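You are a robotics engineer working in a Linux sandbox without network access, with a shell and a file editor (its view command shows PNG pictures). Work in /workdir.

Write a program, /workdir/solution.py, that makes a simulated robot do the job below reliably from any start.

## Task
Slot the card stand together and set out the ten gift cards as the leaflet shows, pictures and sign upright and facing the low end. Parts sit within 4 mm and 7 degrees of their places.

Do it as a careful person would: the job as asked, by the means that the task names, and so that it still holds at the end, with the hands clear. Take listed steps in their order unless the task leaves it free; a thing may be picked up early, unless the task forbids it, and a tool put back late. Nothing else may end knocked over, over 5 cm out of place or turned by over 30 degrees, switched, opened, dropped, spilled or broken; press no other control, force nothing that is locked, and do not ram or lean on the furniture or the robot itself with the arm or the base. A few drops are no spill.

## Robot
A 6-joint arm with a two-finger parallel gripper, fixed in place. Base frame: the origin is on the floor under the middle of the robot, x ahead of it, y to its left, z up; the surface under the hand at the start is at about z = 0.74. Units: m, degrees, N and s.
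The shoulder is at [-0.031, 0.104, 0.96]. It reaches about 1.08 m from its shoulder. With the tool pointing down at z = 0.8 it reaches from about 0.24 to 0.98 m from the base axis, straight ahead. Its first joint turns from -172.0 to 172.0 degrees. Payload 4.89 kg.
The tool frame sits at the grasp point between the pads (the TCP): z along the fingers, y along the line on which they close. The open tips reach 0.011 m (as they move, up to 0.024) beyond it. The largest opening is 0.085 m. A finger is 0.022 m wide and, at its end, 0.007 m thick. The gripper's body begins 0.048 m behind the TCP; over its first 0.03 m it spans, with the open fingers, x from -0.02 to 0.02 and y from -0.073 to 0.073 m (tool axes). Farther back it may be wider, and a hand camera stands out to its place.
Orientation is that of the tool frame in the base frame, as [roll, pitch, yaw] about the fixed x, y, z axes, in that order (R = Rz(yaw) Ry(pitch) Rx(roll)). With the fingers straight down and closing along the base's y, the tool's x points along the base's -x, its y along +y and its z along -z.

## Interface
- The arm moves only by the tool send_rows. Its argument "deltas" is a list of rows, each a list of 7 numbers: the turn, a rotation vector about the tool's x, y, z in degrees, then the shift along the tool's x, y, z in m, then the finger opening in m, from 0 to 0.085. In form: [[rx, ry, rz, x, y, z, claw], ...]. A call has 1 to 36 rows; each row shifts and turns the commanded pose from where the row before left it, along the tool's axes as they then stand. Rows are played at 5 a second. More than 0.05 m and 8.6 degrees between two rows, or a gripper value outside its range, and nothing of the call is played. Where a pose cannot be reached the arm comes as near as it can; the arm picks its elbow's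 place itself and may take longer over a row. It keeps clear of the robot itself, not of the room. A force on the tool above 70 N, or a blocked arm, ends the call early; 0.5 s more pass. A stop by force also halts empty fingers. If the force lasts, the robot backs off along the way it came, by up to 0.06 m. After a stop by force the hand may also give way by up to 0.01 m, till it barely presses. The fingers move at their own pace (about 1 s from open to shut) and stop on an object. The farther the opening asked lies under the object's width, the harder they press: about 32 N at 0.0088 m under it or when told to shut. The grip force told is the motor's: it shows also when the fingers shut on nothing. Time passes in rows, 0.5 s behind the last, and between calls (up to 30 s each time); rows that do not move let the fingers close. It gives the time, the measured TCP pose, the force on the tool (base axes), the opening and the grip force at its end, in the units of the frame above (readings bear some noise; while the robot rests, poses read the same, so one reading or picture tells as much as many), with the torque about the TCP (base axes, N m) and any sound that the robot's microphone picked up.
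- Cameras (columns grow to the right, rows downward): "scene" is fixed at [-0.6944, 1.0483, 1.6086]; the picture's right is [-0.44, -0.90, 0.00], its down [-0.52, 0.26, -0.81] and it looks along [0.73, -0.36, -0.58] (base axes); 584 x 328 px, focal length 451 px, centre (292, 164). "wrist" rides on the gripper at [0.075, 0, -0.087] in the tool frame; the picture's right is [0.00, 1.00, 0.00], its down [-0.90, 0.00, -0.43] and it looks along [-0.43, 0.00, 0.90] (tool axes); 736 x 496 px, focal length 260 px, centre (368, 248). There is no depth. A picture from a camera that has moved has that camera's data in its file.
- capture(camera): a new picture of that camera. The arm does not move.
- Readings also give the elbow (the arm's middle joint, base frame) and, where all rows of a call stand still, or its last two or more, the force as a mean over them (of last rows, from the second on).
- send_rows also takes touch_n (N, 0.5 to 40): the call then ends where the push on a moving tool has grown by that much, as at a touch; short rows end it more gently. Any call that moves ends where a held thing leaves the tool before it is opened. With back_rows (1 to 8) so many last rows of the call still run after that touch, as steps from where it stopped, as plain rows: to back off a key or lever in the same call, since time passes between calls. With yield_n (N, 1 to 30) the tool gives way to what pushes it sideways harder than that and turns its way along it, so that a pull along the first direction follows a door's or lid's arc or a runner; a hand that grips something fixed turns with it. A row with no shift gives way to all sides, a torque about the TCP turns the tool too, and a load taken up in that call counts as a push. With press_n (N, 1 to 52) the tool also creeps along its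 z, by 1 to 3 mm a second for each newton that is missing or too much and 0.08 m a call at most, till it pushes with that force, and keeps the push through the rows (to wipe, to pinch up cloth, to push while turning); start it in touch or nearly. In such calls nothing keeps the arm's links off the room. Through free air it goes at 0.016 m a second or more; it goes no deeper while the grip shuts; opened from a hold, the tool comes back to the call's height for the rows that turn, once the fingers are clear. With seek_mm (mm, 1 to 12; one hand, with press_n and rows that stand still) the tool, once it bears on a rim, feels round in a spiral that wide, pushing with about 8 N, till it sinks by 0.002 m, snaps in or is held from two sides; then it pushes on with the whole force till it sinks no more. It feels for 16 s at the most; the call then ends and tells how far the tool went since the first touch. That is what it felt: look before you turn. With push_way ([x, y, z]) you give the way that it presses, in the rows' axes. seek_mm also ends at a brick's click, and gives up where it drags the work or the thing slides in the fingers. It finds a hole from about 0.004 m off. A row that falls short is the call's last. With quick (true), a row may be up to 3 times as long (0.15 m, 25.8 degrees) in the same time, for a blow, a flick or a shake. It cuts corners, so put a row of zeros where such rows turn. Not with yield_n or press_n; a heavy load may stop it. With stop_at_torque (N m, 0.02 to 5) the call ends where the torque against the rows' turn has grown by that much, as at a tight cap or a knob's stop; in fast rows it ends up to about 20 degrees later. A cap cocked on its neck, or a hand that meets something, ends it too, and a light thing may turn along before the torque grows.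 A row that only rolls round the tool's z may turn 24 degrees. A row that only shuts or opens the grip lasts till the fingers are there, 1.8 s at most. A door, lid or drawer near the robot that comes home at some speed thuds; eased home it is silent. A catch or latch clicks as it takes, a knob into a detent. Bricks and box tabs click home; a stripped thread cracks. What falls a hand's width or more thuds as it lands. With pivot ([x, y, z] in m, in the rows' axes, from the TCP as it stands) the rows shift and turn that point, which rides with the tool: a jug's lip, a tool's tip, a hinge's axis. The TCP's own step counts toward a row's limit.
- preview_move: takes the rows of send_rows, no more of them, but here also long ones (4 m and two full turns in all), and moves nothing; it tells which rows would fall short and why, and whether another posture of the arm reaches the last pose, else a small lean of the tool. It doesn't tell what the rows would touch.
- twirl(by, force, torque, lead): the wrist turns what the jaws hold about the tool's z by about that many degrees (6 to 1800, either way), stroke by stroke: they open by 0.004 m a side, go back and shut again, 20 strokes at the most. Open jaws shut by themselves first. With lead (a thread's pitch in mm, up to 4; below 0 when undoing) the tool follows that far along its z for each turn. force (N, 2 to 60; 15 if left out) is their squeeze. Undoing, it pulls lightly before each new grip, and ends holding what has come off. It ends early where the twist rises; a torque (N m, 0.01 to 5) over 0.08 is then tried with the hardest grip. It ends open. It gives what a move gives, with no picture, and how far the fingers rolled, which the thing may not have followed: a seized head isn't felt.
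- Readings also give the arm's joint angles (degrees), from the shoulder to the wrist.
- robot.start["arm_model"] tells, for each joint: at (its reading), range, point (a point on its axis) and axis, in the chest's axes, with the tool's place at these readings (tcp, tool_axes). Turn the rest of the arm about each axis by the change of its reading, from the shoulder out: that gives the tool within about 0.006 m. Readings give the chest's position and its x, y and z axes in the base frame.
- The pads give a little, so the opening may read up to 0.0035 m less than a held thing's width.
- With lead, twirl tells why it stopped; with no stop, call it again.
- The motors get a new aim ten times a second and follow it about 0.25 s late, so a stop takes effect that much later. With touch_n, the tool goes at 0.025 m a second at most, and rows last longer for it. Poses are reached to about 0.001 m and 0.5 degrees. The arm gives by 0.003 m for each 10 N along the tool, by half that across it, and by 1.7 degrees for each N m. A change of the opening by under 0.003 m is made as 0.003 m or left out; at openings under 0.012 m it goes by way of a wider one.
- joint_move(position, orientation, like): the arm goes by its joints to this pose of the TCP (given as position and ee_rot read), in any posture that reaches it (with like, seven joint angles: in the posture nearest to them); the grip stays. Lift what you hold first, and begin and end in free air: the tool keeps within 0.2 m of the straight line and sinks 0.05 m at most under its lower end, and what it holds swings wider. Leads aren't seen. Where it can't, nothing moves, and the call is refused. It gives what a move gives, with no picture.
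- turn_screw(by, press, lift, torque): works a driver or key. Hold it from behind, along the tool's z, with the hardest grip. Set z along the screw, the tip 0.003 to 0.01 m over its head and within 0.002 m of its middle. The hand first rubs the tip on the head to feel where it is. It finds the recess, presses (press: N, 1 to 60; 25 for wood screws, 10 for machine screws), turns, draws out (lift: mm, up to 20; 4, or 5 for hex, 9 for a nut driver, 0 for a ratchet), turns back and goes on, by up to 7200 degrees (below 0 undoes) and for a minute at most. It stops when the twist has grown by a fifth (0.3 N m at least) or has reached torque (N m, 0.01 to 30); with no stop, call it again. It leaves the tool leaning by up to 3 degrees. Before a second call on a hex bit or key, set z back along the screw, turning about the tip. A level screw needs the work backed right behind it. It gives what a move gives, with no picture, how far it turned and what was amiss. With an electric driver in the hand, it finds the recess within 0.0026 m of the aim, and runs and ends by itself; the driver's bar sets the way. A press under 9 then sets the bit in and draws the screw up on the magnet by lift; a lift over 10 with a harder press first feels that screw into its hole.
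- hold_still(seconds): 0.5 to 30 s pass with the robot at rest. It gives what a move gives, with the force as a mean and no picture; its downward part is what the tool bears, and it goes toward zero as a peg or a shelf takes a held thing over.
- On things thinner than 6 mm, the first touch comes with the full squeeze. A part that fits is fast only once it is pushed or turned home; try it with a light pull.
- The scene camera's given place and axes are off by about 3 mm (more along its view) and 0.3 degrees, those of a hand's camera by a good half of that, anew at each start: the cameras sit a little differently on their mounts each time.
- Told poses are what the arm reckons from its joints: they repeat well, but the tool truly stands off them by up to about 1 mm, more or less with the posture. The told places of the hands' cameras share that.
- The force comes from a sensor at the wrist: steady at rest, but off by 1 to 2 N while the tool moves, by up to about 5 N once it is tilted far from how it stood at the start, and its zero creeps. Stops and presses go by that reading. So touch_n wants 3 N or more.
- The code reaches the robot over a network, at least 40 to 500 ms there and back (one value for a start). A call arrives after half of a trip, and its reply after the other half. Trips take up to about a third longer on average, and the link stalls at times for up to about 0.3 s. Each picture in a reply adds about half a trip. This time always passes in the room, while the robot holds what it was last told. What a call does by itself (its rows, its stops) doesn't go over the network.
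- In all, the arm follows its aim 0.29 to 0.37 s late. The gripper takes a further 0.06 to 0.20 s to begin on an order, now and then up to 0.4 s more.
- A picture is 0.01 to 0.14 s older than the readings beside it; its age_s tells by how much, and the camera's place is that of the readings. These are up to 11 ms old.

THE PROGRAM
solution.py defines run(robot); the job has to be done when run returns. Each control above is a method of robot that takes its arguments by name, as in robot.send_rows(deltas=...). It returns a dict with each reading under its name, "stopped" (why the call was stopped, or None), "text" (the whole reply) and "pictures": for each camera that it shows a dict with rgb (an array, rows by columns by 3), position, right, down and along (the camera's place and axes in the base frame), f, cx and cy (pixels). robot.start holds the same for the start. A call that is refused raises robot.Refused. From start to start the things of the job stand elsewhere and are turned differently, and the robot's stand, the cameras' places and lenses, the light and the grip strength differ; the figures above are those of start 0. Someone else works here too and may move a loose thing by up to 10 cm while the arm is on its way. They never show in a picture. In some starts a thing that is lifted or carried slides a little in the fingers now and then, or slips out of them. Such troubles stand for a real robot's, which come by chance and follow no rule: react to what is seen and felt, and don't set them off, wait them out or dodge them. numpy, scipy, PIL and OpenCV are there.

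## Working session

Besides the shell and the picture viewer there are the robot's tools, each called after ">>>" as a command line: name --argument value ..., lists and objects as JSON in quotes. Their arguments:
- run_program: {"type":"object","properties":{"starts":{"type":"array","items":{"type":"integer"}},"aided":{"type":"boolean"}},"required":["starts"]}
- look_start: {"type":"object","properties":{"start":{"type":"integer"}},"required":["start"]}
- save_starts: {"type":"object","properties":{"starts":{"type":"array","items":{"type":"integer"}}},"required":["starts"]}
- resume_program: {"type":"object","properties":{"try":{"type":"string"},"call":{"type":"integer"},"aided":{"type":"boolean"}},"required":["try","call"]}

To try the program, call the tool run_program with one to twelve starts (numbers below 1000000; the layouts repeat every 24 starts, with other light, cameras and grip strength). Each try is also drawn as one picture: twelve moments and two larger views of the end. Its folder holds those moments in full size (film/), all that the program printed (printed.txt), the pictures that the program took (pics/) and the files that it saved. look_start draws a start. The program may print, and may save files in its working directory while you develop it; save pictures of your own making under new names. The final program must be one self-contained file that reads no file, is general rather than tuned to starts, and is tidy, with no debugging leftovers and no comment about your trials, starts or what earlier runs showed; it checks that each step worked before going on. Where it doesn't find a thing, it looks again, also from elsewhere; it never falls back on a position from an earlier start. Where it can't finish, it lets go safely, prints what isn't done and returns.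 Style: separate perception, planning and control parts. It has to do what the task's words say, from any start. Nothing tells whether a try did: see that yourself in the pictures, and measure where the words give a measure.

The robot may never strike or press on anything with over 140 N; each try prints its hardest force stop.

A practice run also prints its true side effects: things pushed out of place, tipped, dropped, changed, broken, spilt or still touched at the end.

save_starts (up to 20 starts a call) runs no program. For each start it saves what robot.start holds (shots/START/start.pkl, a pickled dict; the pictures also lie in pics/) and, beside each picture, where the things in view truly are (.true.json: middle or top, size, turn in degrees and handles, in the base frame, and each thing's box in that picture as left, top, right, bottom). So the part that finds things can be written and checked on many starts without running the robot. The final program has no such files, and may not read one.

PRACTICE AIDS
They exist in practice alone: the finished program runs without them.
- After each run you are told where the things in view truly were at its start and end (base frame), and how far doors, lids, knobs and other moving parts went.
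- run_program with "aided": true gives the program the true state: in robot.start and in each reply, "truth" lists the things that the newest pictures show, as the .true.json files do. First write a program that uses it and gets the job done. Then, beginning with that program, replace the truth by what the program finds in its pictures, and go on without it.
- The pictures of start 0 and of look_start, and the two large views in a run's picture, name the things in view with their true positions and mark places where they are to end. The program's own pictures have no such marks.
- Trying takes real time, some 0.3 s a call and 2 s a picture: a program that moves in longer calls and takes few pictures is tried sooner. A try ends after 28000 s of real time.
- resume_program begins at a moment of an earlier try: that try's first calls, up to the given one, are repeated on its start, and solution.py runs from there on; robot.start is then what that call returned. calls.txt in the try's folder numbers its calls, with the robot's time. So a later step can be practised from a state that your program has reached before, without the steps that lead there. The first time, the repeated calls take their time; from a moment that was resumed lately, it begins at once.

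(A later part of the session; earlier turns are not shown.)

View /workdir/view/a.png

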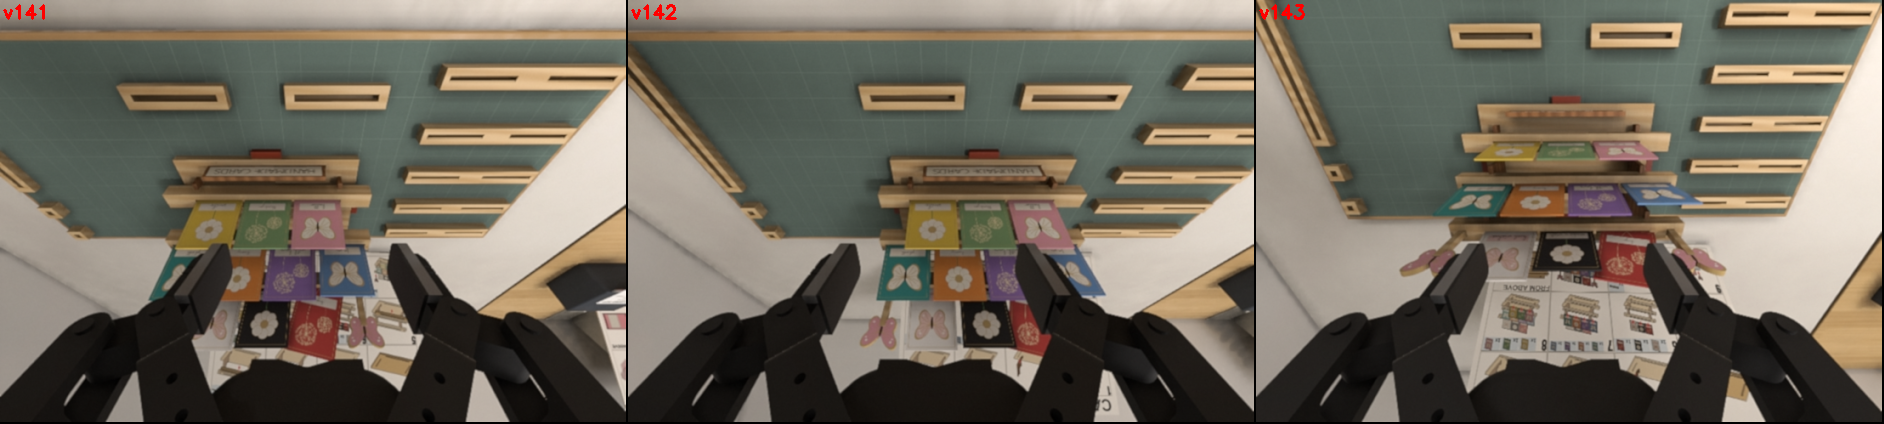

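```bash
cd /workdir; cp -r src src_v6; wc -l src/*.py dev/hooks.py; cat src/m1_geometry.py src/m2_kit.py
```

```text
   194 src/m1_geometry.py
   232 src/m2_kit.py
   661 src/m3_perception.py
   695 src/m4_planning.py
   108 src/m5_control.py
   662 src/m6_job.py
    80 dev/hooks.py
  2632 total
"""Builds the gift card stand of the leaflet and fills it.

Lengths are in mm and angles in degrees; a pose is a 4 x 4 matrix.  The kit's frame has its origin
on the middle of the base board's top, x to the right and y toward the stand's high end.
"""
import collections
import functools
import itertools
import re

import cv2
import numpy as np
from scipy.ndimage import gaussian_filter1d, map_coordinates, maximum_filter1d
from scipy.optimize import linear_sum_assignment, linprog
from scipy.spatial.transform import Rotation

# ======================================================================================
# Geometry
# ======================================================================================

X, Y, Z = np.eye(3)

# Boxes at a pose, with the colours that they show; room that is merely kept clear has none.
Solid = collections.namedtuple("Solid", "pose boxes colours")


def pose_of(rotation=np.eye(3), position=(0, 0, 0)):
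    pose = np.eye(4)
    pose[:3, :3], pose[:3, 3] = rotation, position
    return pose


def shift(x=0.0, y=0.0, z=0.0):
    return pose_of(position=(x, y, z))


def turn(axis, angle):
    return twist(np.r_[0, 0, 0, axis * angle])


def twist(step):
    """The pose of six numbers: a shift and a rotation vector."""
    return pose_of(cv2.Rodrigues(np.radians(np.asarray(step[3:], float)))[0], step[:3])


def twist_of(pose):
    return np.r_[pose[:3, 3], Rotation.from_matrix(pose[:3, :3]).as_rotvec(degrees=True)]


def inverse(pose):
    return pose_of(pose[:3, :3].T, -pose[:3, :3].T @ pose[:3, 3])


def apply(pose, points):
    return np.asarray(points, float) @ pose[:3, :3].T + pose[:3, 3]


def difference(reference, pose):
    """Where a pose stands in the frame of another, as a shift and a rotation vector."""
    return twist_of(inverse(reference) @ pose)


def raised(pose, height):
    return shift(z=height) @ pose


def heading(pose):
    """The turn about the vertical that is left of a pose when its lean is taken out."""
    return np.degrees(np.arctan2(pose[1, 0] - pose[0, 1], pose[0, 0] + pose[1, 1]))


def upright(pose):
    return shift(*pose[:3, 3]) @ turn(Z, heading(pose))


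def squared(pose):
    """The nearest turn that is made of quarter turns."""
    turns = Rotation.create_group("O").as_matrix().round() + 0.0
    return pose_of(turns[(turns * pose[:3, :3]).sum((1, 2)).argmax()])


def slant(axis):
    """The angle between a unit vector and the vertical."""
    return np.degrees(np.arccos(np.clip(axis[2], -1, 1)))


def wrap(angle):
    return (angle + 180.0) % 360.0 - 180.0


def box(x, y, z):
    """An axis-parallel box from its three ranges, as its lowest and highest corner."""
    return np.sort(np.array([x, y, z], float), axis=1).T


def corners_of(boxes):
    return np.array([list(itertools.product(*block.T)) for block in boxes])


def hidden(eye, points, solids):
    """Which points are behind one of the solids, seen from eye."""
    covered = np.zeros(len(points), bool)
    for pose, boxes, colours in solids:
        if colours:
            local = inverse(pose)
            origin = apply(local, eye)
            ray = (apply(local, points) - origin)[:, None, :] + 1e-9
            near, far = (boxes[:, 0] + 0.1 - origin) / ray, (boxes[:, 1] - 0.1 - origin) / ray
            enter, leave = np.minimum(near, far).max(2), np.maximum(near, far).min(2)
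            covered |= ((enter < leave) & (enter < 1) & (leave > 0)).any(1)
    return covered


class Blocks:
    """The boxes of some solids, by their middles, axes and half sizes."""

    def __init__(self, solids):
        self.middles = np.concatenate([apply(pose, boxes.mean(1)) for pose, boxes, _ in solids])
        self.axes = np.array([pose[:3, :3] for pose, boxes, _ in solids for _ in boxes])
        self.halves = np.concatenate([(boxes[:, 1] - boxes[:, 0]) / 2 for _, boxes, _ in solids])

    def local(self, points, which):
        axes = self.axes[which]
        return np.tensordot(points, axes, (-1, 1)) - np.einsum("bi,bij->bj", self.middles[which], axes)

    def distances(self, points, which=slice(None)):
        """From each point to each of the boxes."""
        return np.linalg.norm(np.maximum(np.abs(self.local(points, which)) - self.halves[which], 0), axis=-1)

    def drops(self, points, most=60.0):
        """How far each point can sink, up to most, before it meets a box; below zero if it is inside one."""
        which = self.distances(points.mean(0)) < np.linalg.norm(np.ptp(points, axis=0)) / 2 + most
        local, down, halves = self.local(points, which), 1e-9 - self.axes[which, 2], self.halves[which]
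        near, far = (-halves - local) / down, (halves - local) / down
        enter, leave = np.minimum(near, far).max(-1), np.maximum(near, far).min(-1)
        return np.where((enter < leave) & (leave > 0), enter, most).min(-1, initial=most)

    def gaps(self, body, poses, reach=8.0):
        """From other blocks at each pose to each of the boxes, up to reach; below zero where they overlap."""
        poses = np.reshape(poses, (-1, 4, 4))
        middles = body.middles @ np.swapaxes(poses[:, :3, :3], 1, 2) + poses[:, None, :3, 3]
        radii, centre = np.linalg.norm(body.halves, axis=1) + reach, middles.mean((0, 1))
        near = np.flatnonzero(self.distances(centre) < (np.linalg.norm(middles - centre, axis=2) + radii).max())
        pose, own, other = np.nonzero(self.distances(middles, near) < radii[:, None])
        other = near[other]
        into = np.swapaxes(self.axes[other], 1, 2)
        turned, offsets = into @ poses[pose, :3, :3] @ body.axes[own], into @ (middles[pose, own] - self.middles[other])[..., None]
        edges = np.swapaxes(turned, 1, 2)
        crossed = np.cross(np.eye(3)[:, None], edges[:, None]).reshape(-1, 9, 3)
        axes = np.concatenate([np.broadcast_to(np.eye(3), edges.shape), edges, crossed], axis=1)
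        apart = (np.abs(axes @ offsets) - np.abs(axes) @ self.halves[other, :, None]
                 - np.abs(axes @ turned) @ body.halves[own, :, None])[..., 0]
        gaps = np.full((len(poses), len(self.middles)), reach)
        np.minimum.at(gaps, (pose, other), ((apart - 1e-6) / (np.linalg.norm(axes, axis=2) + 1e-9)).max(1))
        return gaps


def shifted(pose, shifts):
    """The pose moved by each of the shifts."""
    poses = np.tile(pose, (len(shifts), 1, 1))
    poses[:, :3, 3] += shifts
    return poses


def skin(solids, spacing):
    """Points all over the faces of the solids."""
    points = []
    for pose, boxes, _ in solids:
        for low, high in boxes:
            ticks = [np.linspace(a, b, int(np.ceil((b - a) / spacing)) + 1) for a, b in zip(low, high)]
            grid = np.stack(np.meshgrid(*ticks), -1).reshape(-1, 3)
            points.append(apply(pose, grid[((grid == low) | (grid == high)).any(1)]))
    return np.concatenate(points)


def tiles_of(boxes, size):
    """Tiles that cover the outside of a set of boxes: their middles, and their normals times their areas."""
    def within(points, blocks):
        return ((points[:, None] > blocks[:, 0]) & (points[:, None] < blocks[:, 1])).all(2).any(1)

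    middles, normals = [], []
    for i, block in enumerate(boxes):
        counts = np.ceil((block[1] - block[0]) / size).astype(int)
        pitch = (block[1] - block[0]) / counts
        for axis, end in itertools.product(range(3), range(2)):
            ticks = [low + (np.arange(n) + 0.5) * step for low, n, step in zip(block[0], counts, pitch)]
            ticks[axis] = [block[end, axis]]
            points, normal = np.array(list(itertools.product(*ticks))), np.eye(3)[axis] * (2 * end - 1)
            points = points[~within(points + 0.01 * normal, boxes) & ~within(points - 0.01 * normal, boxes[:i])]
            middles.append(points)
            normals.append(np.tile(normal * pitch.prod() / pitch[axis], (len(points), 1)))
    return np.concatenate(middles), np.concatenate(normals)


# ======================================================================================
# The kit: its parts, its tray and its leaflet
# ======================================================================================

class Shape:
    """A rigid body: boxes that fill it, and the edges by which it is recognised.

    An edge is (start, end, inward, contrast).  Inward points into the face that the edge bounds;
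    contrast is 1 where that face is the brighter side, -1 where it is darker, 0 if either.
    Inside the box named printed its faces may show other colours than its own.
    """

    def __init__(self, boxes, edges, printed=np.zeros((2, 3)), tile=8.0):
        self.boxes, self.edges = np.array(boxes, float), list(edges)
        self.start, self.end, self.inward, self.contrast = (
            np.array([edge[i] for edge in edges], float) for i in range(4))
        self.tiles, self.normals = tiles_of(self.boxes, tile)
        self.plain = ~((self.tiles > printed[0]) & (self.tiles < printed[1])).all(1)
        self.middle = np.average(self.tiles, axis=0, weights=np.linalg.norm(self.normals, axis=1))
        body = [Solid(np.eye(4), self.boxes, ())]
        self.blocks, self.skin = Blocks(body), skin(body, 6.0)
        self.thickness = np.ptp(self.skin[:, 1])

    def turned(self, axis, angle):
        """A turn about its middle."""
        return shift(*self.middle) @ turn(axis, angle) @ shift(*-self.middle)

    def flips(self):
        return [np.eye(4), *(self.turned(axis, 180) for axis in (X, Y, Z))]


def outline(corners, normal, contrast):
    """The edges of a face whose corners run anticlockwise about its normal."""
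    corners = np.array(corners, float)
    return [(a, b, np.cross(normal, b - a) / np.linalg.norm(b - a), contrast)
            for a, b in zip(corners, np.roll(corners, -1, axis=0))]


def rectangle(x, y, z, length, width, contrast):
    corners = [(x + i * length / 2, y + j * width / 2, z) for i, j in ((-1, -1), (1, -1), (1, 1), (-1, 1))]
    return outline(corners, Z, contrast)


def plate_edges(profile, thickness):
    """The edges of a plate that stands in the x-z plane."""
    front = np.array([(x, -thickness / 2, z) for x, z in profile])
    back = front + Y * thickness
    across = [(a, b, Z, 0) for a, b in zip(front, back)]
    return outline(front, -Y, 0) + outline(back[::-1], Y, 0) + across


def plain_plate(width, thickness, height, **options):
    profile = [(-width / 2, 0), (width / 2, 0), (width / 2, height), (-width / 2, height)]
    return Shape([box((-width / 2, width / 2), (-thickness / 2, thickness / 2), (0, height))],
                 plate_edges(profile, thickness), **options)


PLATE = 6.0                         # thickness of the sides and the sign
SIDE_X, SIDE_Y, SIGN_Y = 100.0, 11.0, -74.0     # the board's slots
SLACK = 0.6                         # between a wooden part and each wall of its slot
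TAB_LENGTH, TAB_DEPTH = 90.0, 8.5
STEPS = ((-47.0, 18.0), (0.0, 60.0), (47.0, 102.0))     # middle and height of each step
NOTCH_WIDTH, NOTCH_DEPTH = 25.0, 6.0                    # in each step
RAIL_LENGTH, RAIL_WIDTH, RAIL_HEIGHT, RAIL_NOTCH = 286.0, 24.0, 20.0, 4.0
SLOT_PITCH, SLOT_LENGTH, SLOT_MOUTH, SLOT_DEPTH = 69.0, 66.0, 5.5, 13.0
SOCKET_X, SOCKET_WIDTH, SOCKET_DEPTH = 127.0, 8.8, 13.0
CARD_WIDTH, CARD_THICKNESS, CARD_HEIGHT = 64.0, 2.0, 89.0
SIGN_LENGTH, SIGN_HEIGHT, SIGN_DEPTH = 160.0, 34.0, 9.0
STEM, WINGSPAN = 7.8, 43.0      # of a butterfly
MAT_Z, TABLE_Z = -12.0, -27.0
MAT_X, MAT_Y = (-393.0, 393.0), (-212.0, 94.0)
SURFACE_HEIGHT = 740.0              # the table's top in the base frame, roughly


def board_shape():
    edges = rectangle(0, 0, 0, 250, 172, 1) + rectangle(0, SIGN_Y, 0, 161.3, 7.2, -1)
    for x in (-SIDE_X, SIDE_X):
        edges += rectangle(x, SIDE_Y, 0, 7.1, 91.3, -1)
    return Shape([box((-125, 125), (-86, 86), (MAT_Z, 0))], edges, tile=20.0)


def side_shape():
    """Origin in the middle of the shoulder over the tab, x toward the high end."""
    ends, half = (-70.0, -23.3, 23.3, 70.0), PLATE / 2
    boxes = [box((-TAB_LENGTH / 2, TAB_LENGTH / 2), (-half, half), (-TAB_DEPTH, 1))]
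    top = []
    for (middle, height), low, high in zip(STEPS, ends, ends[1:]):
        left, right, floor = middle - NOTCH_WIDTH / 2, middle + NOTCH_WIDTH / 2, height - NOTCH_DEPTH
        top += [(low, height), (left, height), (left, floor), (right, floor), (right, height), (high, height)]
        boxes += [box((low, ends[-1]), (-half, half), (0, floor)), box((low, left), (-half, half), (0, height)),
                  box((right, ends[-1]), (-half, half), (0, height))]
    tab = TAB_LENGTH / 2
    bottom = [(ends[0], 0), (-tab, 0), (-tab, -TAB_DEPTH), (tab, -TAB_DEPTH), (tab, 0), (ends[-1], 0)]
    return Shape(boxes, plate_edges(bottom + top[::-1], PLATE))


def slot_places(count):
    return (np.arange(count) - (count - 1) / 2) * SLOT_PITCH


def rail_shape(slots, sockets):
    """Origin in the middle of the top face, x along the rail."""
    edges = rectangle(0, 0, 0, RAIL_LENGTH, RAIL_WIDTH, 1)
    for x in slot_places(slots):
        edges += rectangle(x, 0, 0, SLOT_LENGTH, SLOT_MOUTH, -1)
    for x in (-SOCKET_X, SOCKET_X) if sockets else ():
        edges += rectangle(x, 0, 0, SOCKET_WIDTH, SOCKET_WIDTH, -1)
    half_length, half_width = RAIL_LENGTH / 2, RAIL_WIDTH / 2
    return Shape([box((-half_length, half_length), (-half_width, half_width), (-RAIL_HEIGHT, 0))], edges, tile=12.0)


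def topper_shape():
    """Origin under the stem, the wings along x."""
    wing = [(4, 56.5), (7, 53.7), (10.5, 52.8), (14.5, 54.5), (17.2, 59), (17.4, 64), (15.7, 69), (20.3, 77.5),
            (21.7, 82.5), (20, 87), (16.5, 88.5), (10, 85.8), (5, 80.5), (1.5, 75)]
    stem, wings = (plate_edges(profile + [(-x, z) for x, z in profile[::-1]], thickness) for profile, thickness in (
        ([(2.7, 0), (STEM / 2, 3), (STEM / 2, 64.5)], STEM), (wing, PLATE)))
    square, thin = (-STEM / 2, STEM / 2), (-PLATE / 2, PLATE / 2)
    boxes = [box(square, square, (0, 64.5)), box((-15.5, 15.5), thin, (56.5, 75))]
    boxes += [box((8 * side, 19.5 * side), thin, (76, 84)) for side in (-1, 1)]
    return Shape(boxes, stem + [edge for edge in wings[:-2 * len(wing)] if edge[0][0] * edge[1][0] > 0], tile=5.0)


BOARD, SIDE, TOPPER = board_shape(), side_shape(), topper_shape()
CARD = plain_plate(CARD_WIDTH, CARD_THICKNESS, CARD_HEIGHT, printed=box((-26, 26), (-2, 2), (8, 82)))
BLANK_SIGN = plain_plate(SIGN_LENGTH, PLATE, SIGN_HEIGHT)
# The sign is measured by its white label, which outshines the top edge next to it.
SIGN = Shape(BLANK_SIGN.boxes, [
    *outline([(x, -PLATE / 2, z) for x, z in ((-75, 11.5), (75, 11.5), (75, 31.5), (-75, 31.5))], -Y, 1),
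    *(edge for edge in BLANK_SIGN.edges if not all(end[1] < 0 < end[2] for end in edge[:2]))])
RAIL_HOLES = {"socket rail": (3, True), "four slot rail": (4, False), "three slot rail": (3, False)}
RAILS = {name: rail_shape(*holes) for name, holes in RAIL_HOLES.items()}
BLANK_RAIL = Shape(RAILS["socket rail"].boxes, [
    (a - Z * RAIL_HEIGHT, b - Z * RAIL_HEIGHT, *rest)
    for a, b, *rest in plain_plate(RAIL_LENGTH, RAIL_WIDTH, RAIL_HEIGHT).edges], tile=12.0)

# The tray's holders, as the poses of the parts that stand in them.
SIDE_HOLDERS = (shift(-88, -164.5, 0), shift(88, -164.5, 0) @ turn(Z, 180))
HOLDER_DEPTH = 9.0
CARD_HOLDERS = tuple(shift(x, -183 + 62 * row, -HOLDER_DEPTH) for x in (-235, -335) for row in range(5))
TOPPER_HOLDERS = (shift(368.6, 11, -HOLDER_DEPTH), shift(368.6, 72, -HOLDER_DEPTH))
SIGN_HOLDER = shift(370, -121.7, -HOLDER_DEPTH) @ turn(Z, -90)
# Where a part can be laid down, as x, y, z and the turn about z.
ON_SIDE_HOLDERS = tuple((x, -167, 0, yaw) for yaw in (0, 90) for x in (-88, 88))
ON_CARD_HOLDERS = tuple((x, -165, 0, 90) for x in (-215, -285))
ON_MAT = tuple((x, -60, MAT_Z, yaw) for yaw in (90, -90) for x in (255, 200, 311))

# Colours by their hue: the logarithms of red over green and of blue over green.
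HUES = {"blue": (-0.31, 0.24), "green": (-0.21, -0.30), "red": (0.75, -0.12), "orange": (0.44, -0.61),
        "teal": (-0.64, -0.04), "purple": (0.22, 0.38), "pink": (0.29, 0.08), "yellow": (0.12, -0.70),
        "white": (0.02, -0.02), "black": (0.05, -0.04), "mat": (-0.18, -0.02), "wood": (0.12, -0.25),
        "brown": (0.34, -0.42)}
ANY, WOOD, PRINT = tuple(HUES), ("wood",), ("white", "pink", "wood")
BACKGROUND = ("white", "wood", "brown", "mat")
BOARD_COLOUR = np.array([0.98, 0.85, 0.665])

FIXTURES = (
    ([box(MAT_X, MAT_Y, (TABLE_Z, MAT_Z))], ("mat",)),
    ([box((MAT_X[0] - 6, MAT_X[1] + 6), (MAT_Y[0] - 6, MAT_Y[1] + 6), (TABLE_Z, MAT_Z - 0.01))], ("wood", "brown")),
    ([box((-135, 135), (-20, 20), (MAT_Z, -2)), box((-20, 20), (-96, 96), (MAT_Z, -2))], ("red", "pink")),
    ([box((358, 382), (-210, -32), (MAT_Z, 0))]
     + [box((x - 54, x + 54), (-177, -152), (MAT_Z, 0)) for x in (-88, 88)]
     + [box((-378, -193), (y - 10, y + 10), (MAT_Z, 0)) for y in range(-183, 66, 62)]
     + [box((356, 381), (y - 12.5, y + 12.5), (MAT_Z, 4)) for y in (11, 72)], WOOD),
    ([box((-520, 440), (-243, 115), (-60, TABLE_Z))], ("white",)),
    ([box((-900, 600), (-250, 500), (-60, TABLE_Z - 0.01))], BACKGROUND),
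    # The room of the leaflet, which leans behind the tray.
    ([box((-320, 320), (y, y + 30), (TABLE_Z, TABLE_Z + 1.1 * (y - 100))) for y in range(130, 400, 30)], ()))
GROUND = np.array([FIXTURES[0][0][0], FIXTURES[5][0][0]])
WALL_X = 590.0


def is_over_table(places):
    x, y = places[..., 0], places[..., 1]
    return (x > -560) & (x < 460) & (y > -260) & (y < 230)


def fixtures(kit):
    return [Solid(kit, np.array(boxes), colours) for boxes, colours in FIXTURES]


# The leaflet's steps 3 to 8: the rails from the top step down, and their cards from left to right.
LEAFLET = (("socket rail", ("red", "black", "white")),
           ("four slot rail", ("blue", "purple", "orange", "teal")),
           ("three slot rail", ("pink", "green", "yellow")))
CARD_COLOURS = [colour for _, colours in LEAFLET for colour in colours]


# ======================================================================================
# The gripper
# ======================================================================================

FINGERS_DOWN, FINGER_WIDTH = turn(X, 180), 22.0
CAMERA = Solid(np.eye(4), box((38, 100), (-22, 22), (-125, -75))[None], ())


def tip_reach(opening):
    """How far the finger tips stand beyond the TCP."""
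    return np.sqrt(57.5 ** 2 - (opening / 2 - 5.5) ** 2) - 33.3


def link(start, end, half_width, radius):
    """A bar of the finger linkage between two joints (y, z)."""
    run = np.subtract(end, start)
    pose = shift(0, *start) @ turn(X, np.degrees(np.arctan2(run[1], run[0])))
    return pose, box((-half_width, half_width), (-radius, np.linalg.norm(run) + radius), (-radius, radius))[None]


def gripper_solids(tool, opening):
    face, tip = opening / 2, tip_reach(opening)
    swing = np.arcsin((face - 5.5) / 57.5)
    elbow = (30.6 + 31.7 * np.cos(0.58 - swing), -83.5 + 31.7 * np.sin(0.58 - swing))
    finger = [(np.eye(4), np.array([box((-11, 11), (face, face + 7.5), (tip - 38, tip)),
                                    box((-8, 8), (face, face + 14), (tip - 48, tip - 6))])),
              link((face + 7.5, tip - 44), (13, -77), 19.5, 6.5),
              link((face + 25.5, tip - 51), elbow, 14, 5.5), link(elbow, (30, -83), 8, 8)]
    body = np.array([box((-20, 20), (-24, 24), (-70, -48)), box((-38, 38), (-42, 42), (-240, -66))])
    fingers = [Solid(tool @ turn(Z, angle) @ pose, boxes, ANY) for angle in (0, 180) for pose, boxes in finger]
    return [*fingers, Solid(tool, body, ANY)]


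@functools.lru_cache(maxsize=None)
def hand_blocks(opening):
    """The gripper and its camera, in the tool's frame."""
    return Blocks([*gripper_solids(np.eye(4), opening), CAMERA])


@functools.lru_cache(maxsize=None)
def hand_points(opening):
    return skin([*gripper_solids(np.eye(4), opening), CAMERA], 7.0)
```

```bash
cd /workdir; cat src/m5_control.py; cat dev/hooks.py dev/askew.py dev/inject.py dev/p1.py
```

```text
# ======================================================================================
# Control
# ======================================================================================

class Arm:
    """Absolute moves, the grip, forces and pictures, on top of the robot's relative rows."""

    def __init__(self, robot):
        self.robot, self.kinematics = robot, Kinematics(robot.start)
        self.take_readings(robot.start)
        self.aim, self.claw = self.pose.copy(), min(self.opening, 85.0)
        self.holding = None         # the width of what is in the fingers
        self.mount_error, self.mounts, self.white = np.eye(4), [], None

    def take_readings(self, reply):
        axes = Rotation.from_euler("xyz", reply["ee_rot"], degrees=True).as_matrix()
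        self.pose = pose_of(axes, np.array(reply["position"]) * 1000)
        self.force, self.opening = np.array(reply["wrist_force"], float), reply["grip_width"] * 1000

    def play(self, poses, rest=0, **options):
        """Sends poses as rows, then rests for so many rows; returns why the arm stopped, if it did."""
        poses, stopped = [*poses, *[None] * rest], None
        while poses and not stopped:
            rows, aims = [], [self.aim]
            for pose in poses[:36]:
                step = np.zeros(6) if pose is None else difference(aims[-1], pose)
                step = np.r_[step[:3].round(1), step[3:].round(2)]
                aims.append(aims[-1] @ twist(step))
                rows.append([*step[3:].tolist(), *(step[:3] / 1000).round(4).tolist(), round(self.claw / 1000, 4)])
            try:
                reply = self.robot.send_rows(deltas=rows, **options)
            except self.robot.Refused as refusal:
                raise Setback(f"a move was refused: {refusal}") from refusal
            self.take_readings(reply)
            poses, stopped = poses[36:], reply["stopped"]
            self.aim = self.aim_after(stopped, aims) if stopped else aims[-1]
            if self.holding and (self.opening < 0.4 * self.holding or "left the tool" in (stopped or "")):
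                self.holding = None
                raise Dropped("it slipped out of the fingers")
        return stopped

    def aim_after(self, stopped, aims):
        """The commanded pose after a stop: on the line of the last row that moved, or else the measured one."""
        row = re.search(r"row (\d+)", stopped)
        if row and "row's line" in stopped:
            for start, end in reversed(list(zip(aims, aims[1:int(row[1]) + 1]))):
                run = difference(start, end)
                if run[:3] @ run[:3] > 0.005:
                    share = difference(start, self.pose)[:3] @ run[:3] / (run[:3] @ run[:3])
                    return start @ twist(np.r_[run[:3] * share, run[3:] * np.clip(share, 0, 1)])
        return self.pose.copy()

    def path(self, *targets, step=40.0, angle=8.0):
        """Straight lines through the targets, with a pause at each corner."""
        poses, start = [], self.aim
        for target in targets:
            poses += [start] * bool(poses) + self.kinematics.line(start, target, step, angle)
            start = target
        return poses

    def follow(self, poses, rest=2):
        """A move through free air; returns by how much it fell short.  The aim follows where the tool really went."""
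        stopped = self.play(poses, rest)
        if stopped:
            raise Setback(f"the arm was stopped: {stopped}")
        error = difference(self.aim, self.pose)
        astray = np.linalg.norm(error[:3]) > 1.5 or np.linalg.norm(error[3:]) > 0.8
        note('      ASTRAY', error) if astray else None
        self.aim = self.aim @ twist(error * (1.0 if astray else 0.15))
        return np.linalg.norm(error[:3])

    def move(self, *targets, step=40.0, angle=8.0, rest=2):
        self.follow(self.path(*targets, step=step, angle=angle), rest)

    def sweep(self, route, goal):
        """Rises to the route, follows it, and comes down to the goal; returns by how much it fell short."""
        fine = [pose for a, b in zip(route, route[1:]) for pose in self.kinematics.line(a, b, 14.0, 2.6)]
        rise = self.kinematics.line(self.aim, route[0], 30.0, 8.0)
        descent = self.kinematics.line(route[-1], goal, 25.0, 8.0)
        return self.follow([*rise, None, *fine[2::3], route[-1], None, *descent])

    def feel(self, *targets, limit, step=2.0):
        """A slow move that ends where it meets limit newtons; returns whether it did."""
        return self.play(self.path(*targets, step=step, angle=step), rest=2, touch_n=limit) is not None

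    def wipe(self, poses, force):
        """Follows poses with the finger tips kept pressed onto what is under them."""
        self.play(poses, press_n=float(force))
        self.aim = self.pose.copy()

    def grip(self, opening):
        self.claw, self.holding = float(opening), None
        self.play([], rest=1)

    def view_of(self, picture):
        view = View(picture, opening=self.opening, white=self.white)
        self.mounts.append(twist_of(inverse(self.pose) @ view.camera))
        view.tool = view.camera @ inverse(twist(np.mean(self.mounts, axis=0)))
        view.camera = view.camera @ self.mount_error
        return view

    def look(self):
        return self.view_of(self.robot.capture(camera="wrist")["pictures"]["wrist"])

    def look_from_afar(self):
        return View(self.robot.capture(camera="scene")["pictures"]["scene"])




# ---- development hooks (not part of the final program) ----
import pickle as _pk, time as _time, base64 as _b64
np.set_printoptions(precision=2, suppress=True, linewidth=200)
_LOG = {'views': [], 'fits': [], 'calls': [], 'checkpoints': {}, 'truths': []}
_BASE = [0]
_OUT = open('notes.txt', 'w')
def note(*a): print(*a, file=_OUT, flush=True)
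_print = print
def print(*a, **k):
    _print(*a, **k)
    if not k: _print('PRINT', *a, file=_OUT, flush=True)
def _shape_name(shape):
    for k, v in list(globals().items()):
        if v is shape: return k
    for k, v in RAILS.items():
        if v is shape: return k
    return '?'
_view_init = View.__init__
def _vi(self, picture, *a, **k):
    _view_init(self, picture, *a, **k)
    self.index = len(_LOG['views']); self.call = ncall(); self.truth = _LOG.get('truth'); _LOG['views'].append(self)
    cv2.imwrite(f'v{self.index:03d}.png', self.rgb[..., ::-1])
View.__init__ = _vi
_fit_shape = fit_shape
def fit_shape(views, shape, guess, spread, solids=(), *a, **k):
    f = _fit_shape(views, shape, guess, spread, solids, *a, **k)
    if len(views) > 2: return f
    _LOG['fits'].append(dict(views=[v.index for v in views], shape=_shape_name(shape), guess=guess, spread=spread, solids=[tuple(s) for s in solids], k=k, pose=f.pose, support=f.support))
    note(f"      fit#{len(_LOG['fits'])-1} {_shape_name(shape)} v{[v.index for v in views]} d={difference(guess, f.pose)} sup={f.support:.2f} share={f.share:.2f}")
    return f
class _Spy:
    def __init__(s, r): s.r = r; s.start = r.start; s.Refused = r.Refused
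    def __getattr__(s, name):
        def call(**k):
            out = getattr(s.r, name)(**k)
            _LOG['calls'].append((name, k, {a: b for a, b in out.items() if a not in ('pictures', 'truth')}))
            heard = [l for l in out.get('text', '').split('\n') if 'sound' in l or 'heard' in l]
            if (out.get('stopped') and 'as was asked' not in out['stopped']) or heard: note('   CALL', ncall(), 'stopped:', out.get('stopped'), heard)
            if out.get('truth'): _LOG['truth'] = out['truth']
            return out
        return call
def ncall(): return _BASE[0] + len(_LOG['calls'])
def _truths(b, part):
    t = _LOG.get('truth') or []
    key = {'side': 'side', 'card': part.name.split()[0], 'butterfly': 'butterfly'}.get(part.name.split()[-1], part.name)
    return [t for t in (t['things'] if isinstance(t, dict) else t) if key in t['name']]
def note_truth(b, part):
    bx = part.shape.boxes; mid = apply(part.pose, (bx[:, 0].min(0) + bx[:, 1].max(0)) / 2)
    for t in sorted(_truths(b, part), key=lambda t: np.linalg.norm(np.array(t['centre']) * 1000 - mid))[:1]:
        d = part.pose[:3, :3].T @ (np.array(t['centre']) * 1000 - mid)
        note('      truth-belief', d, 'yaw', round(float(wrap(t['yaw'] - heading(part.pose))), 1), 'tilt', t['tilt'], 'believed', round(float(slant(part.pose[:3, 2])), 1))
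def note_found(b, part, views, solids, place, fit, share, guesses=None):
    _LOG.setdefault('found', []).append(dict(name=part.name, colours=part.colours, shape=_shape_name(part.outline), views=[v.index for v in views], solids=[tuple(s) for s in solids], kit=b.kit, place=place, pose=fit.pose, face=part.face, suspected=list(part.suspected), truth=_truths(b, part)))
    note(f"   FOUND#{len(_LOG['found'])-1}", part.name, 'v', views[0].index, 'call', ncall(), 'mid', b.place_of(fit.pose, part.shape.middle).round(), 'normal slant %.0f' % slant(fit.pose[:3, 1]), 'edges %.2f evidence %.2f' % (fit.share, share),
         'TRUE', [(apply(inverse(b.kit), np.array(t['centre']) * 1000).round().tolist(), t['tilt']) for t in _truths(b, part)])
def note_slide(views, shape, grip, reach, at, strength):
    _LOG.setdefault('slides', []).append(dict(views=[v.index for v in views], shape=_shape_name(shape), grip=grip, reach=reach, true=_LOG.get('true_grip')))
    note(f"   SLIDE#{len(_LOG['slides'])-1} v{views[0].index}", at, strength, 'injected', None if _LOG.get('true_grip') is None else difference(grip, _LOG['true_grip']))
def checkpoint(b):
    plain = lambda o: {k: v for k, v in o.__dict__.items() if k not in ('robot', 'kinematics', 'shape', 'outline', 'bearers', 'place')}
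    _LOG['checkpoints'][ncall()] = dict(kit=b.kit, arm=plain(b.arm), kin=b.arm.kinematics.__dict__, board=b.board.pose, parts=[plain(p) for p in b.parts], call=ncall())
    _LOG['checkpoints'][ncall()] = _pk.loads(_pk.dumps(_LOG['checkpoints'][ncall()]))
def make_builder(robot):
    if not globals().get('RESUME'): return Builder(robot)
    c = _pk.loads(_b64.b64decode(RESUME)); _BASE[0] = c['call']
    b = Builder.__new__(Builder); b.arm = Arm.__new__(Arm); b.arm.__dict__.update(c['arm']); b.arm.robot = robot
    b.arm.kinematics = Kinematics.__new__(Kinematics); b.arm.kinematics.__dict__.update(c['kin'])
    b.kit = c['kit']; b.board = Part('base', BOARD, c['board']); b.board.done = True; b.held = b.grip = None; b.list_parts()
    for p, d in zip(b.parts, c['parts']): p.__dict__.update(d)
    return b
_run = run
def run(robot):
    t0 = _time.time()
    try: _run(_Spy(robot))
    finally:
        _LOG['views'] = [{k: v for k, v in view.__dict__.items() if k in ('camera', 'focal', 'centre', 'tool', 'opening', 'index', 'call', 'truth', 'white')} for view in _LOG['views']]
        _pk.dump(_LOG, open('log.pkl', 'wb'))
        print('calls', ncall(), 'views', len(_LOG['views']), 'real', round(_time.time() - t0))

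# ---- practice: the belief about the grip is set off, as after a slide ----
_ASK = dict(rng=None, seen=set())
_take = Fitter.take
def _tk(self, part, pick):
    _LOG['true_grip'] = None
    _take(self, part, pick)
    if _ASK['rng'] is None: _ASK['rng'] = np.random.default_rng(int(abs(self.kit[0, 3]) * 100) + 5)
    r = _ASK['rng']
    if part.name not in _ASK['seen'] and r.random() < dict(Card=0.3, Side=0.8, Topper=1, Sign=0.8).get(type(part).__name__, 0):
        _LOG['true_grip'] = self.grip
        pinch = apply(inverse(self.grip), (0, 0, 16)); a = r.uniform(-6, 6) * (0.6 if isinstance(part, Sign) else 1)
        move = shift(r.uniform(-2, 2) * (1 if isinstance(part, Topper) else 3), 0, r.uniform(0, 10)) @ shift(*pinch) @ turn(Y, a) @ shift(*-pinch)
        self.grip = self.grip @ move
        note('   ASKEW', twist_of(inverse(move)))
    _ASK['seen'].add(part.name)
Fitter.take = _tk

# ---- practice: the hand opens at a random row of a carry ----
_INJ = dict(armed=False, rng=None, count=0, seen=set())
_travel = Workplace.travel
def _tr(self, goal):
    if _INJ['rng'] is None and self.kit is not None:
        _INJ['rng'] = np.random.default_rng(int(abs(self.kit[0, 3]) * 100) + SEED)
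    part = self.held
    if part and part.name not in _INJ['seen'] and part.tries <= 2 and _INJ['count'] < MOST:
        _INJ['seen'].add(part.name)
        if _INJ['rng'].random() < CHANCE.get(type(part).__name__, 0):
            _INJ['armed'] = True; _INJ['count'] += 1; _INJ['width'] = self.arm.holding
    return _travel(self, goal)
Workplace.travel = _tr
_getattr = _Spy.__getattr__
def _ga(s, name):
    call = _getattr(s, name)
    def wrapped(**k):
        if name == 'send_rows' and _INJ['armed']:
            _INJ['armed'] = False
            rows = k['deltas']; n = int(_INJ['rng'].integers(3, max(4, len(rows) - 3)))
            rows = [list(r) for r in rows[:n + 2]]
            for r in rows[n:]: r[6] = round((_INJ['width'] + 16) / 1000, 4)
            out = dict(call(deltas=rows)); out['stopped'] = f'stopped in row {n}: the held thing left the tool (practice)'
            note('   INJECTED drop in row', n, 'of', len(k['deltas']))
            return out
        return call(**k)
    return wrapped
_Spy.__getattr__ = _ga
SEED, MOST, CHANCE = 1, 4, dict(Card=0.3, Topper=0.5, Sign=0.6)
```

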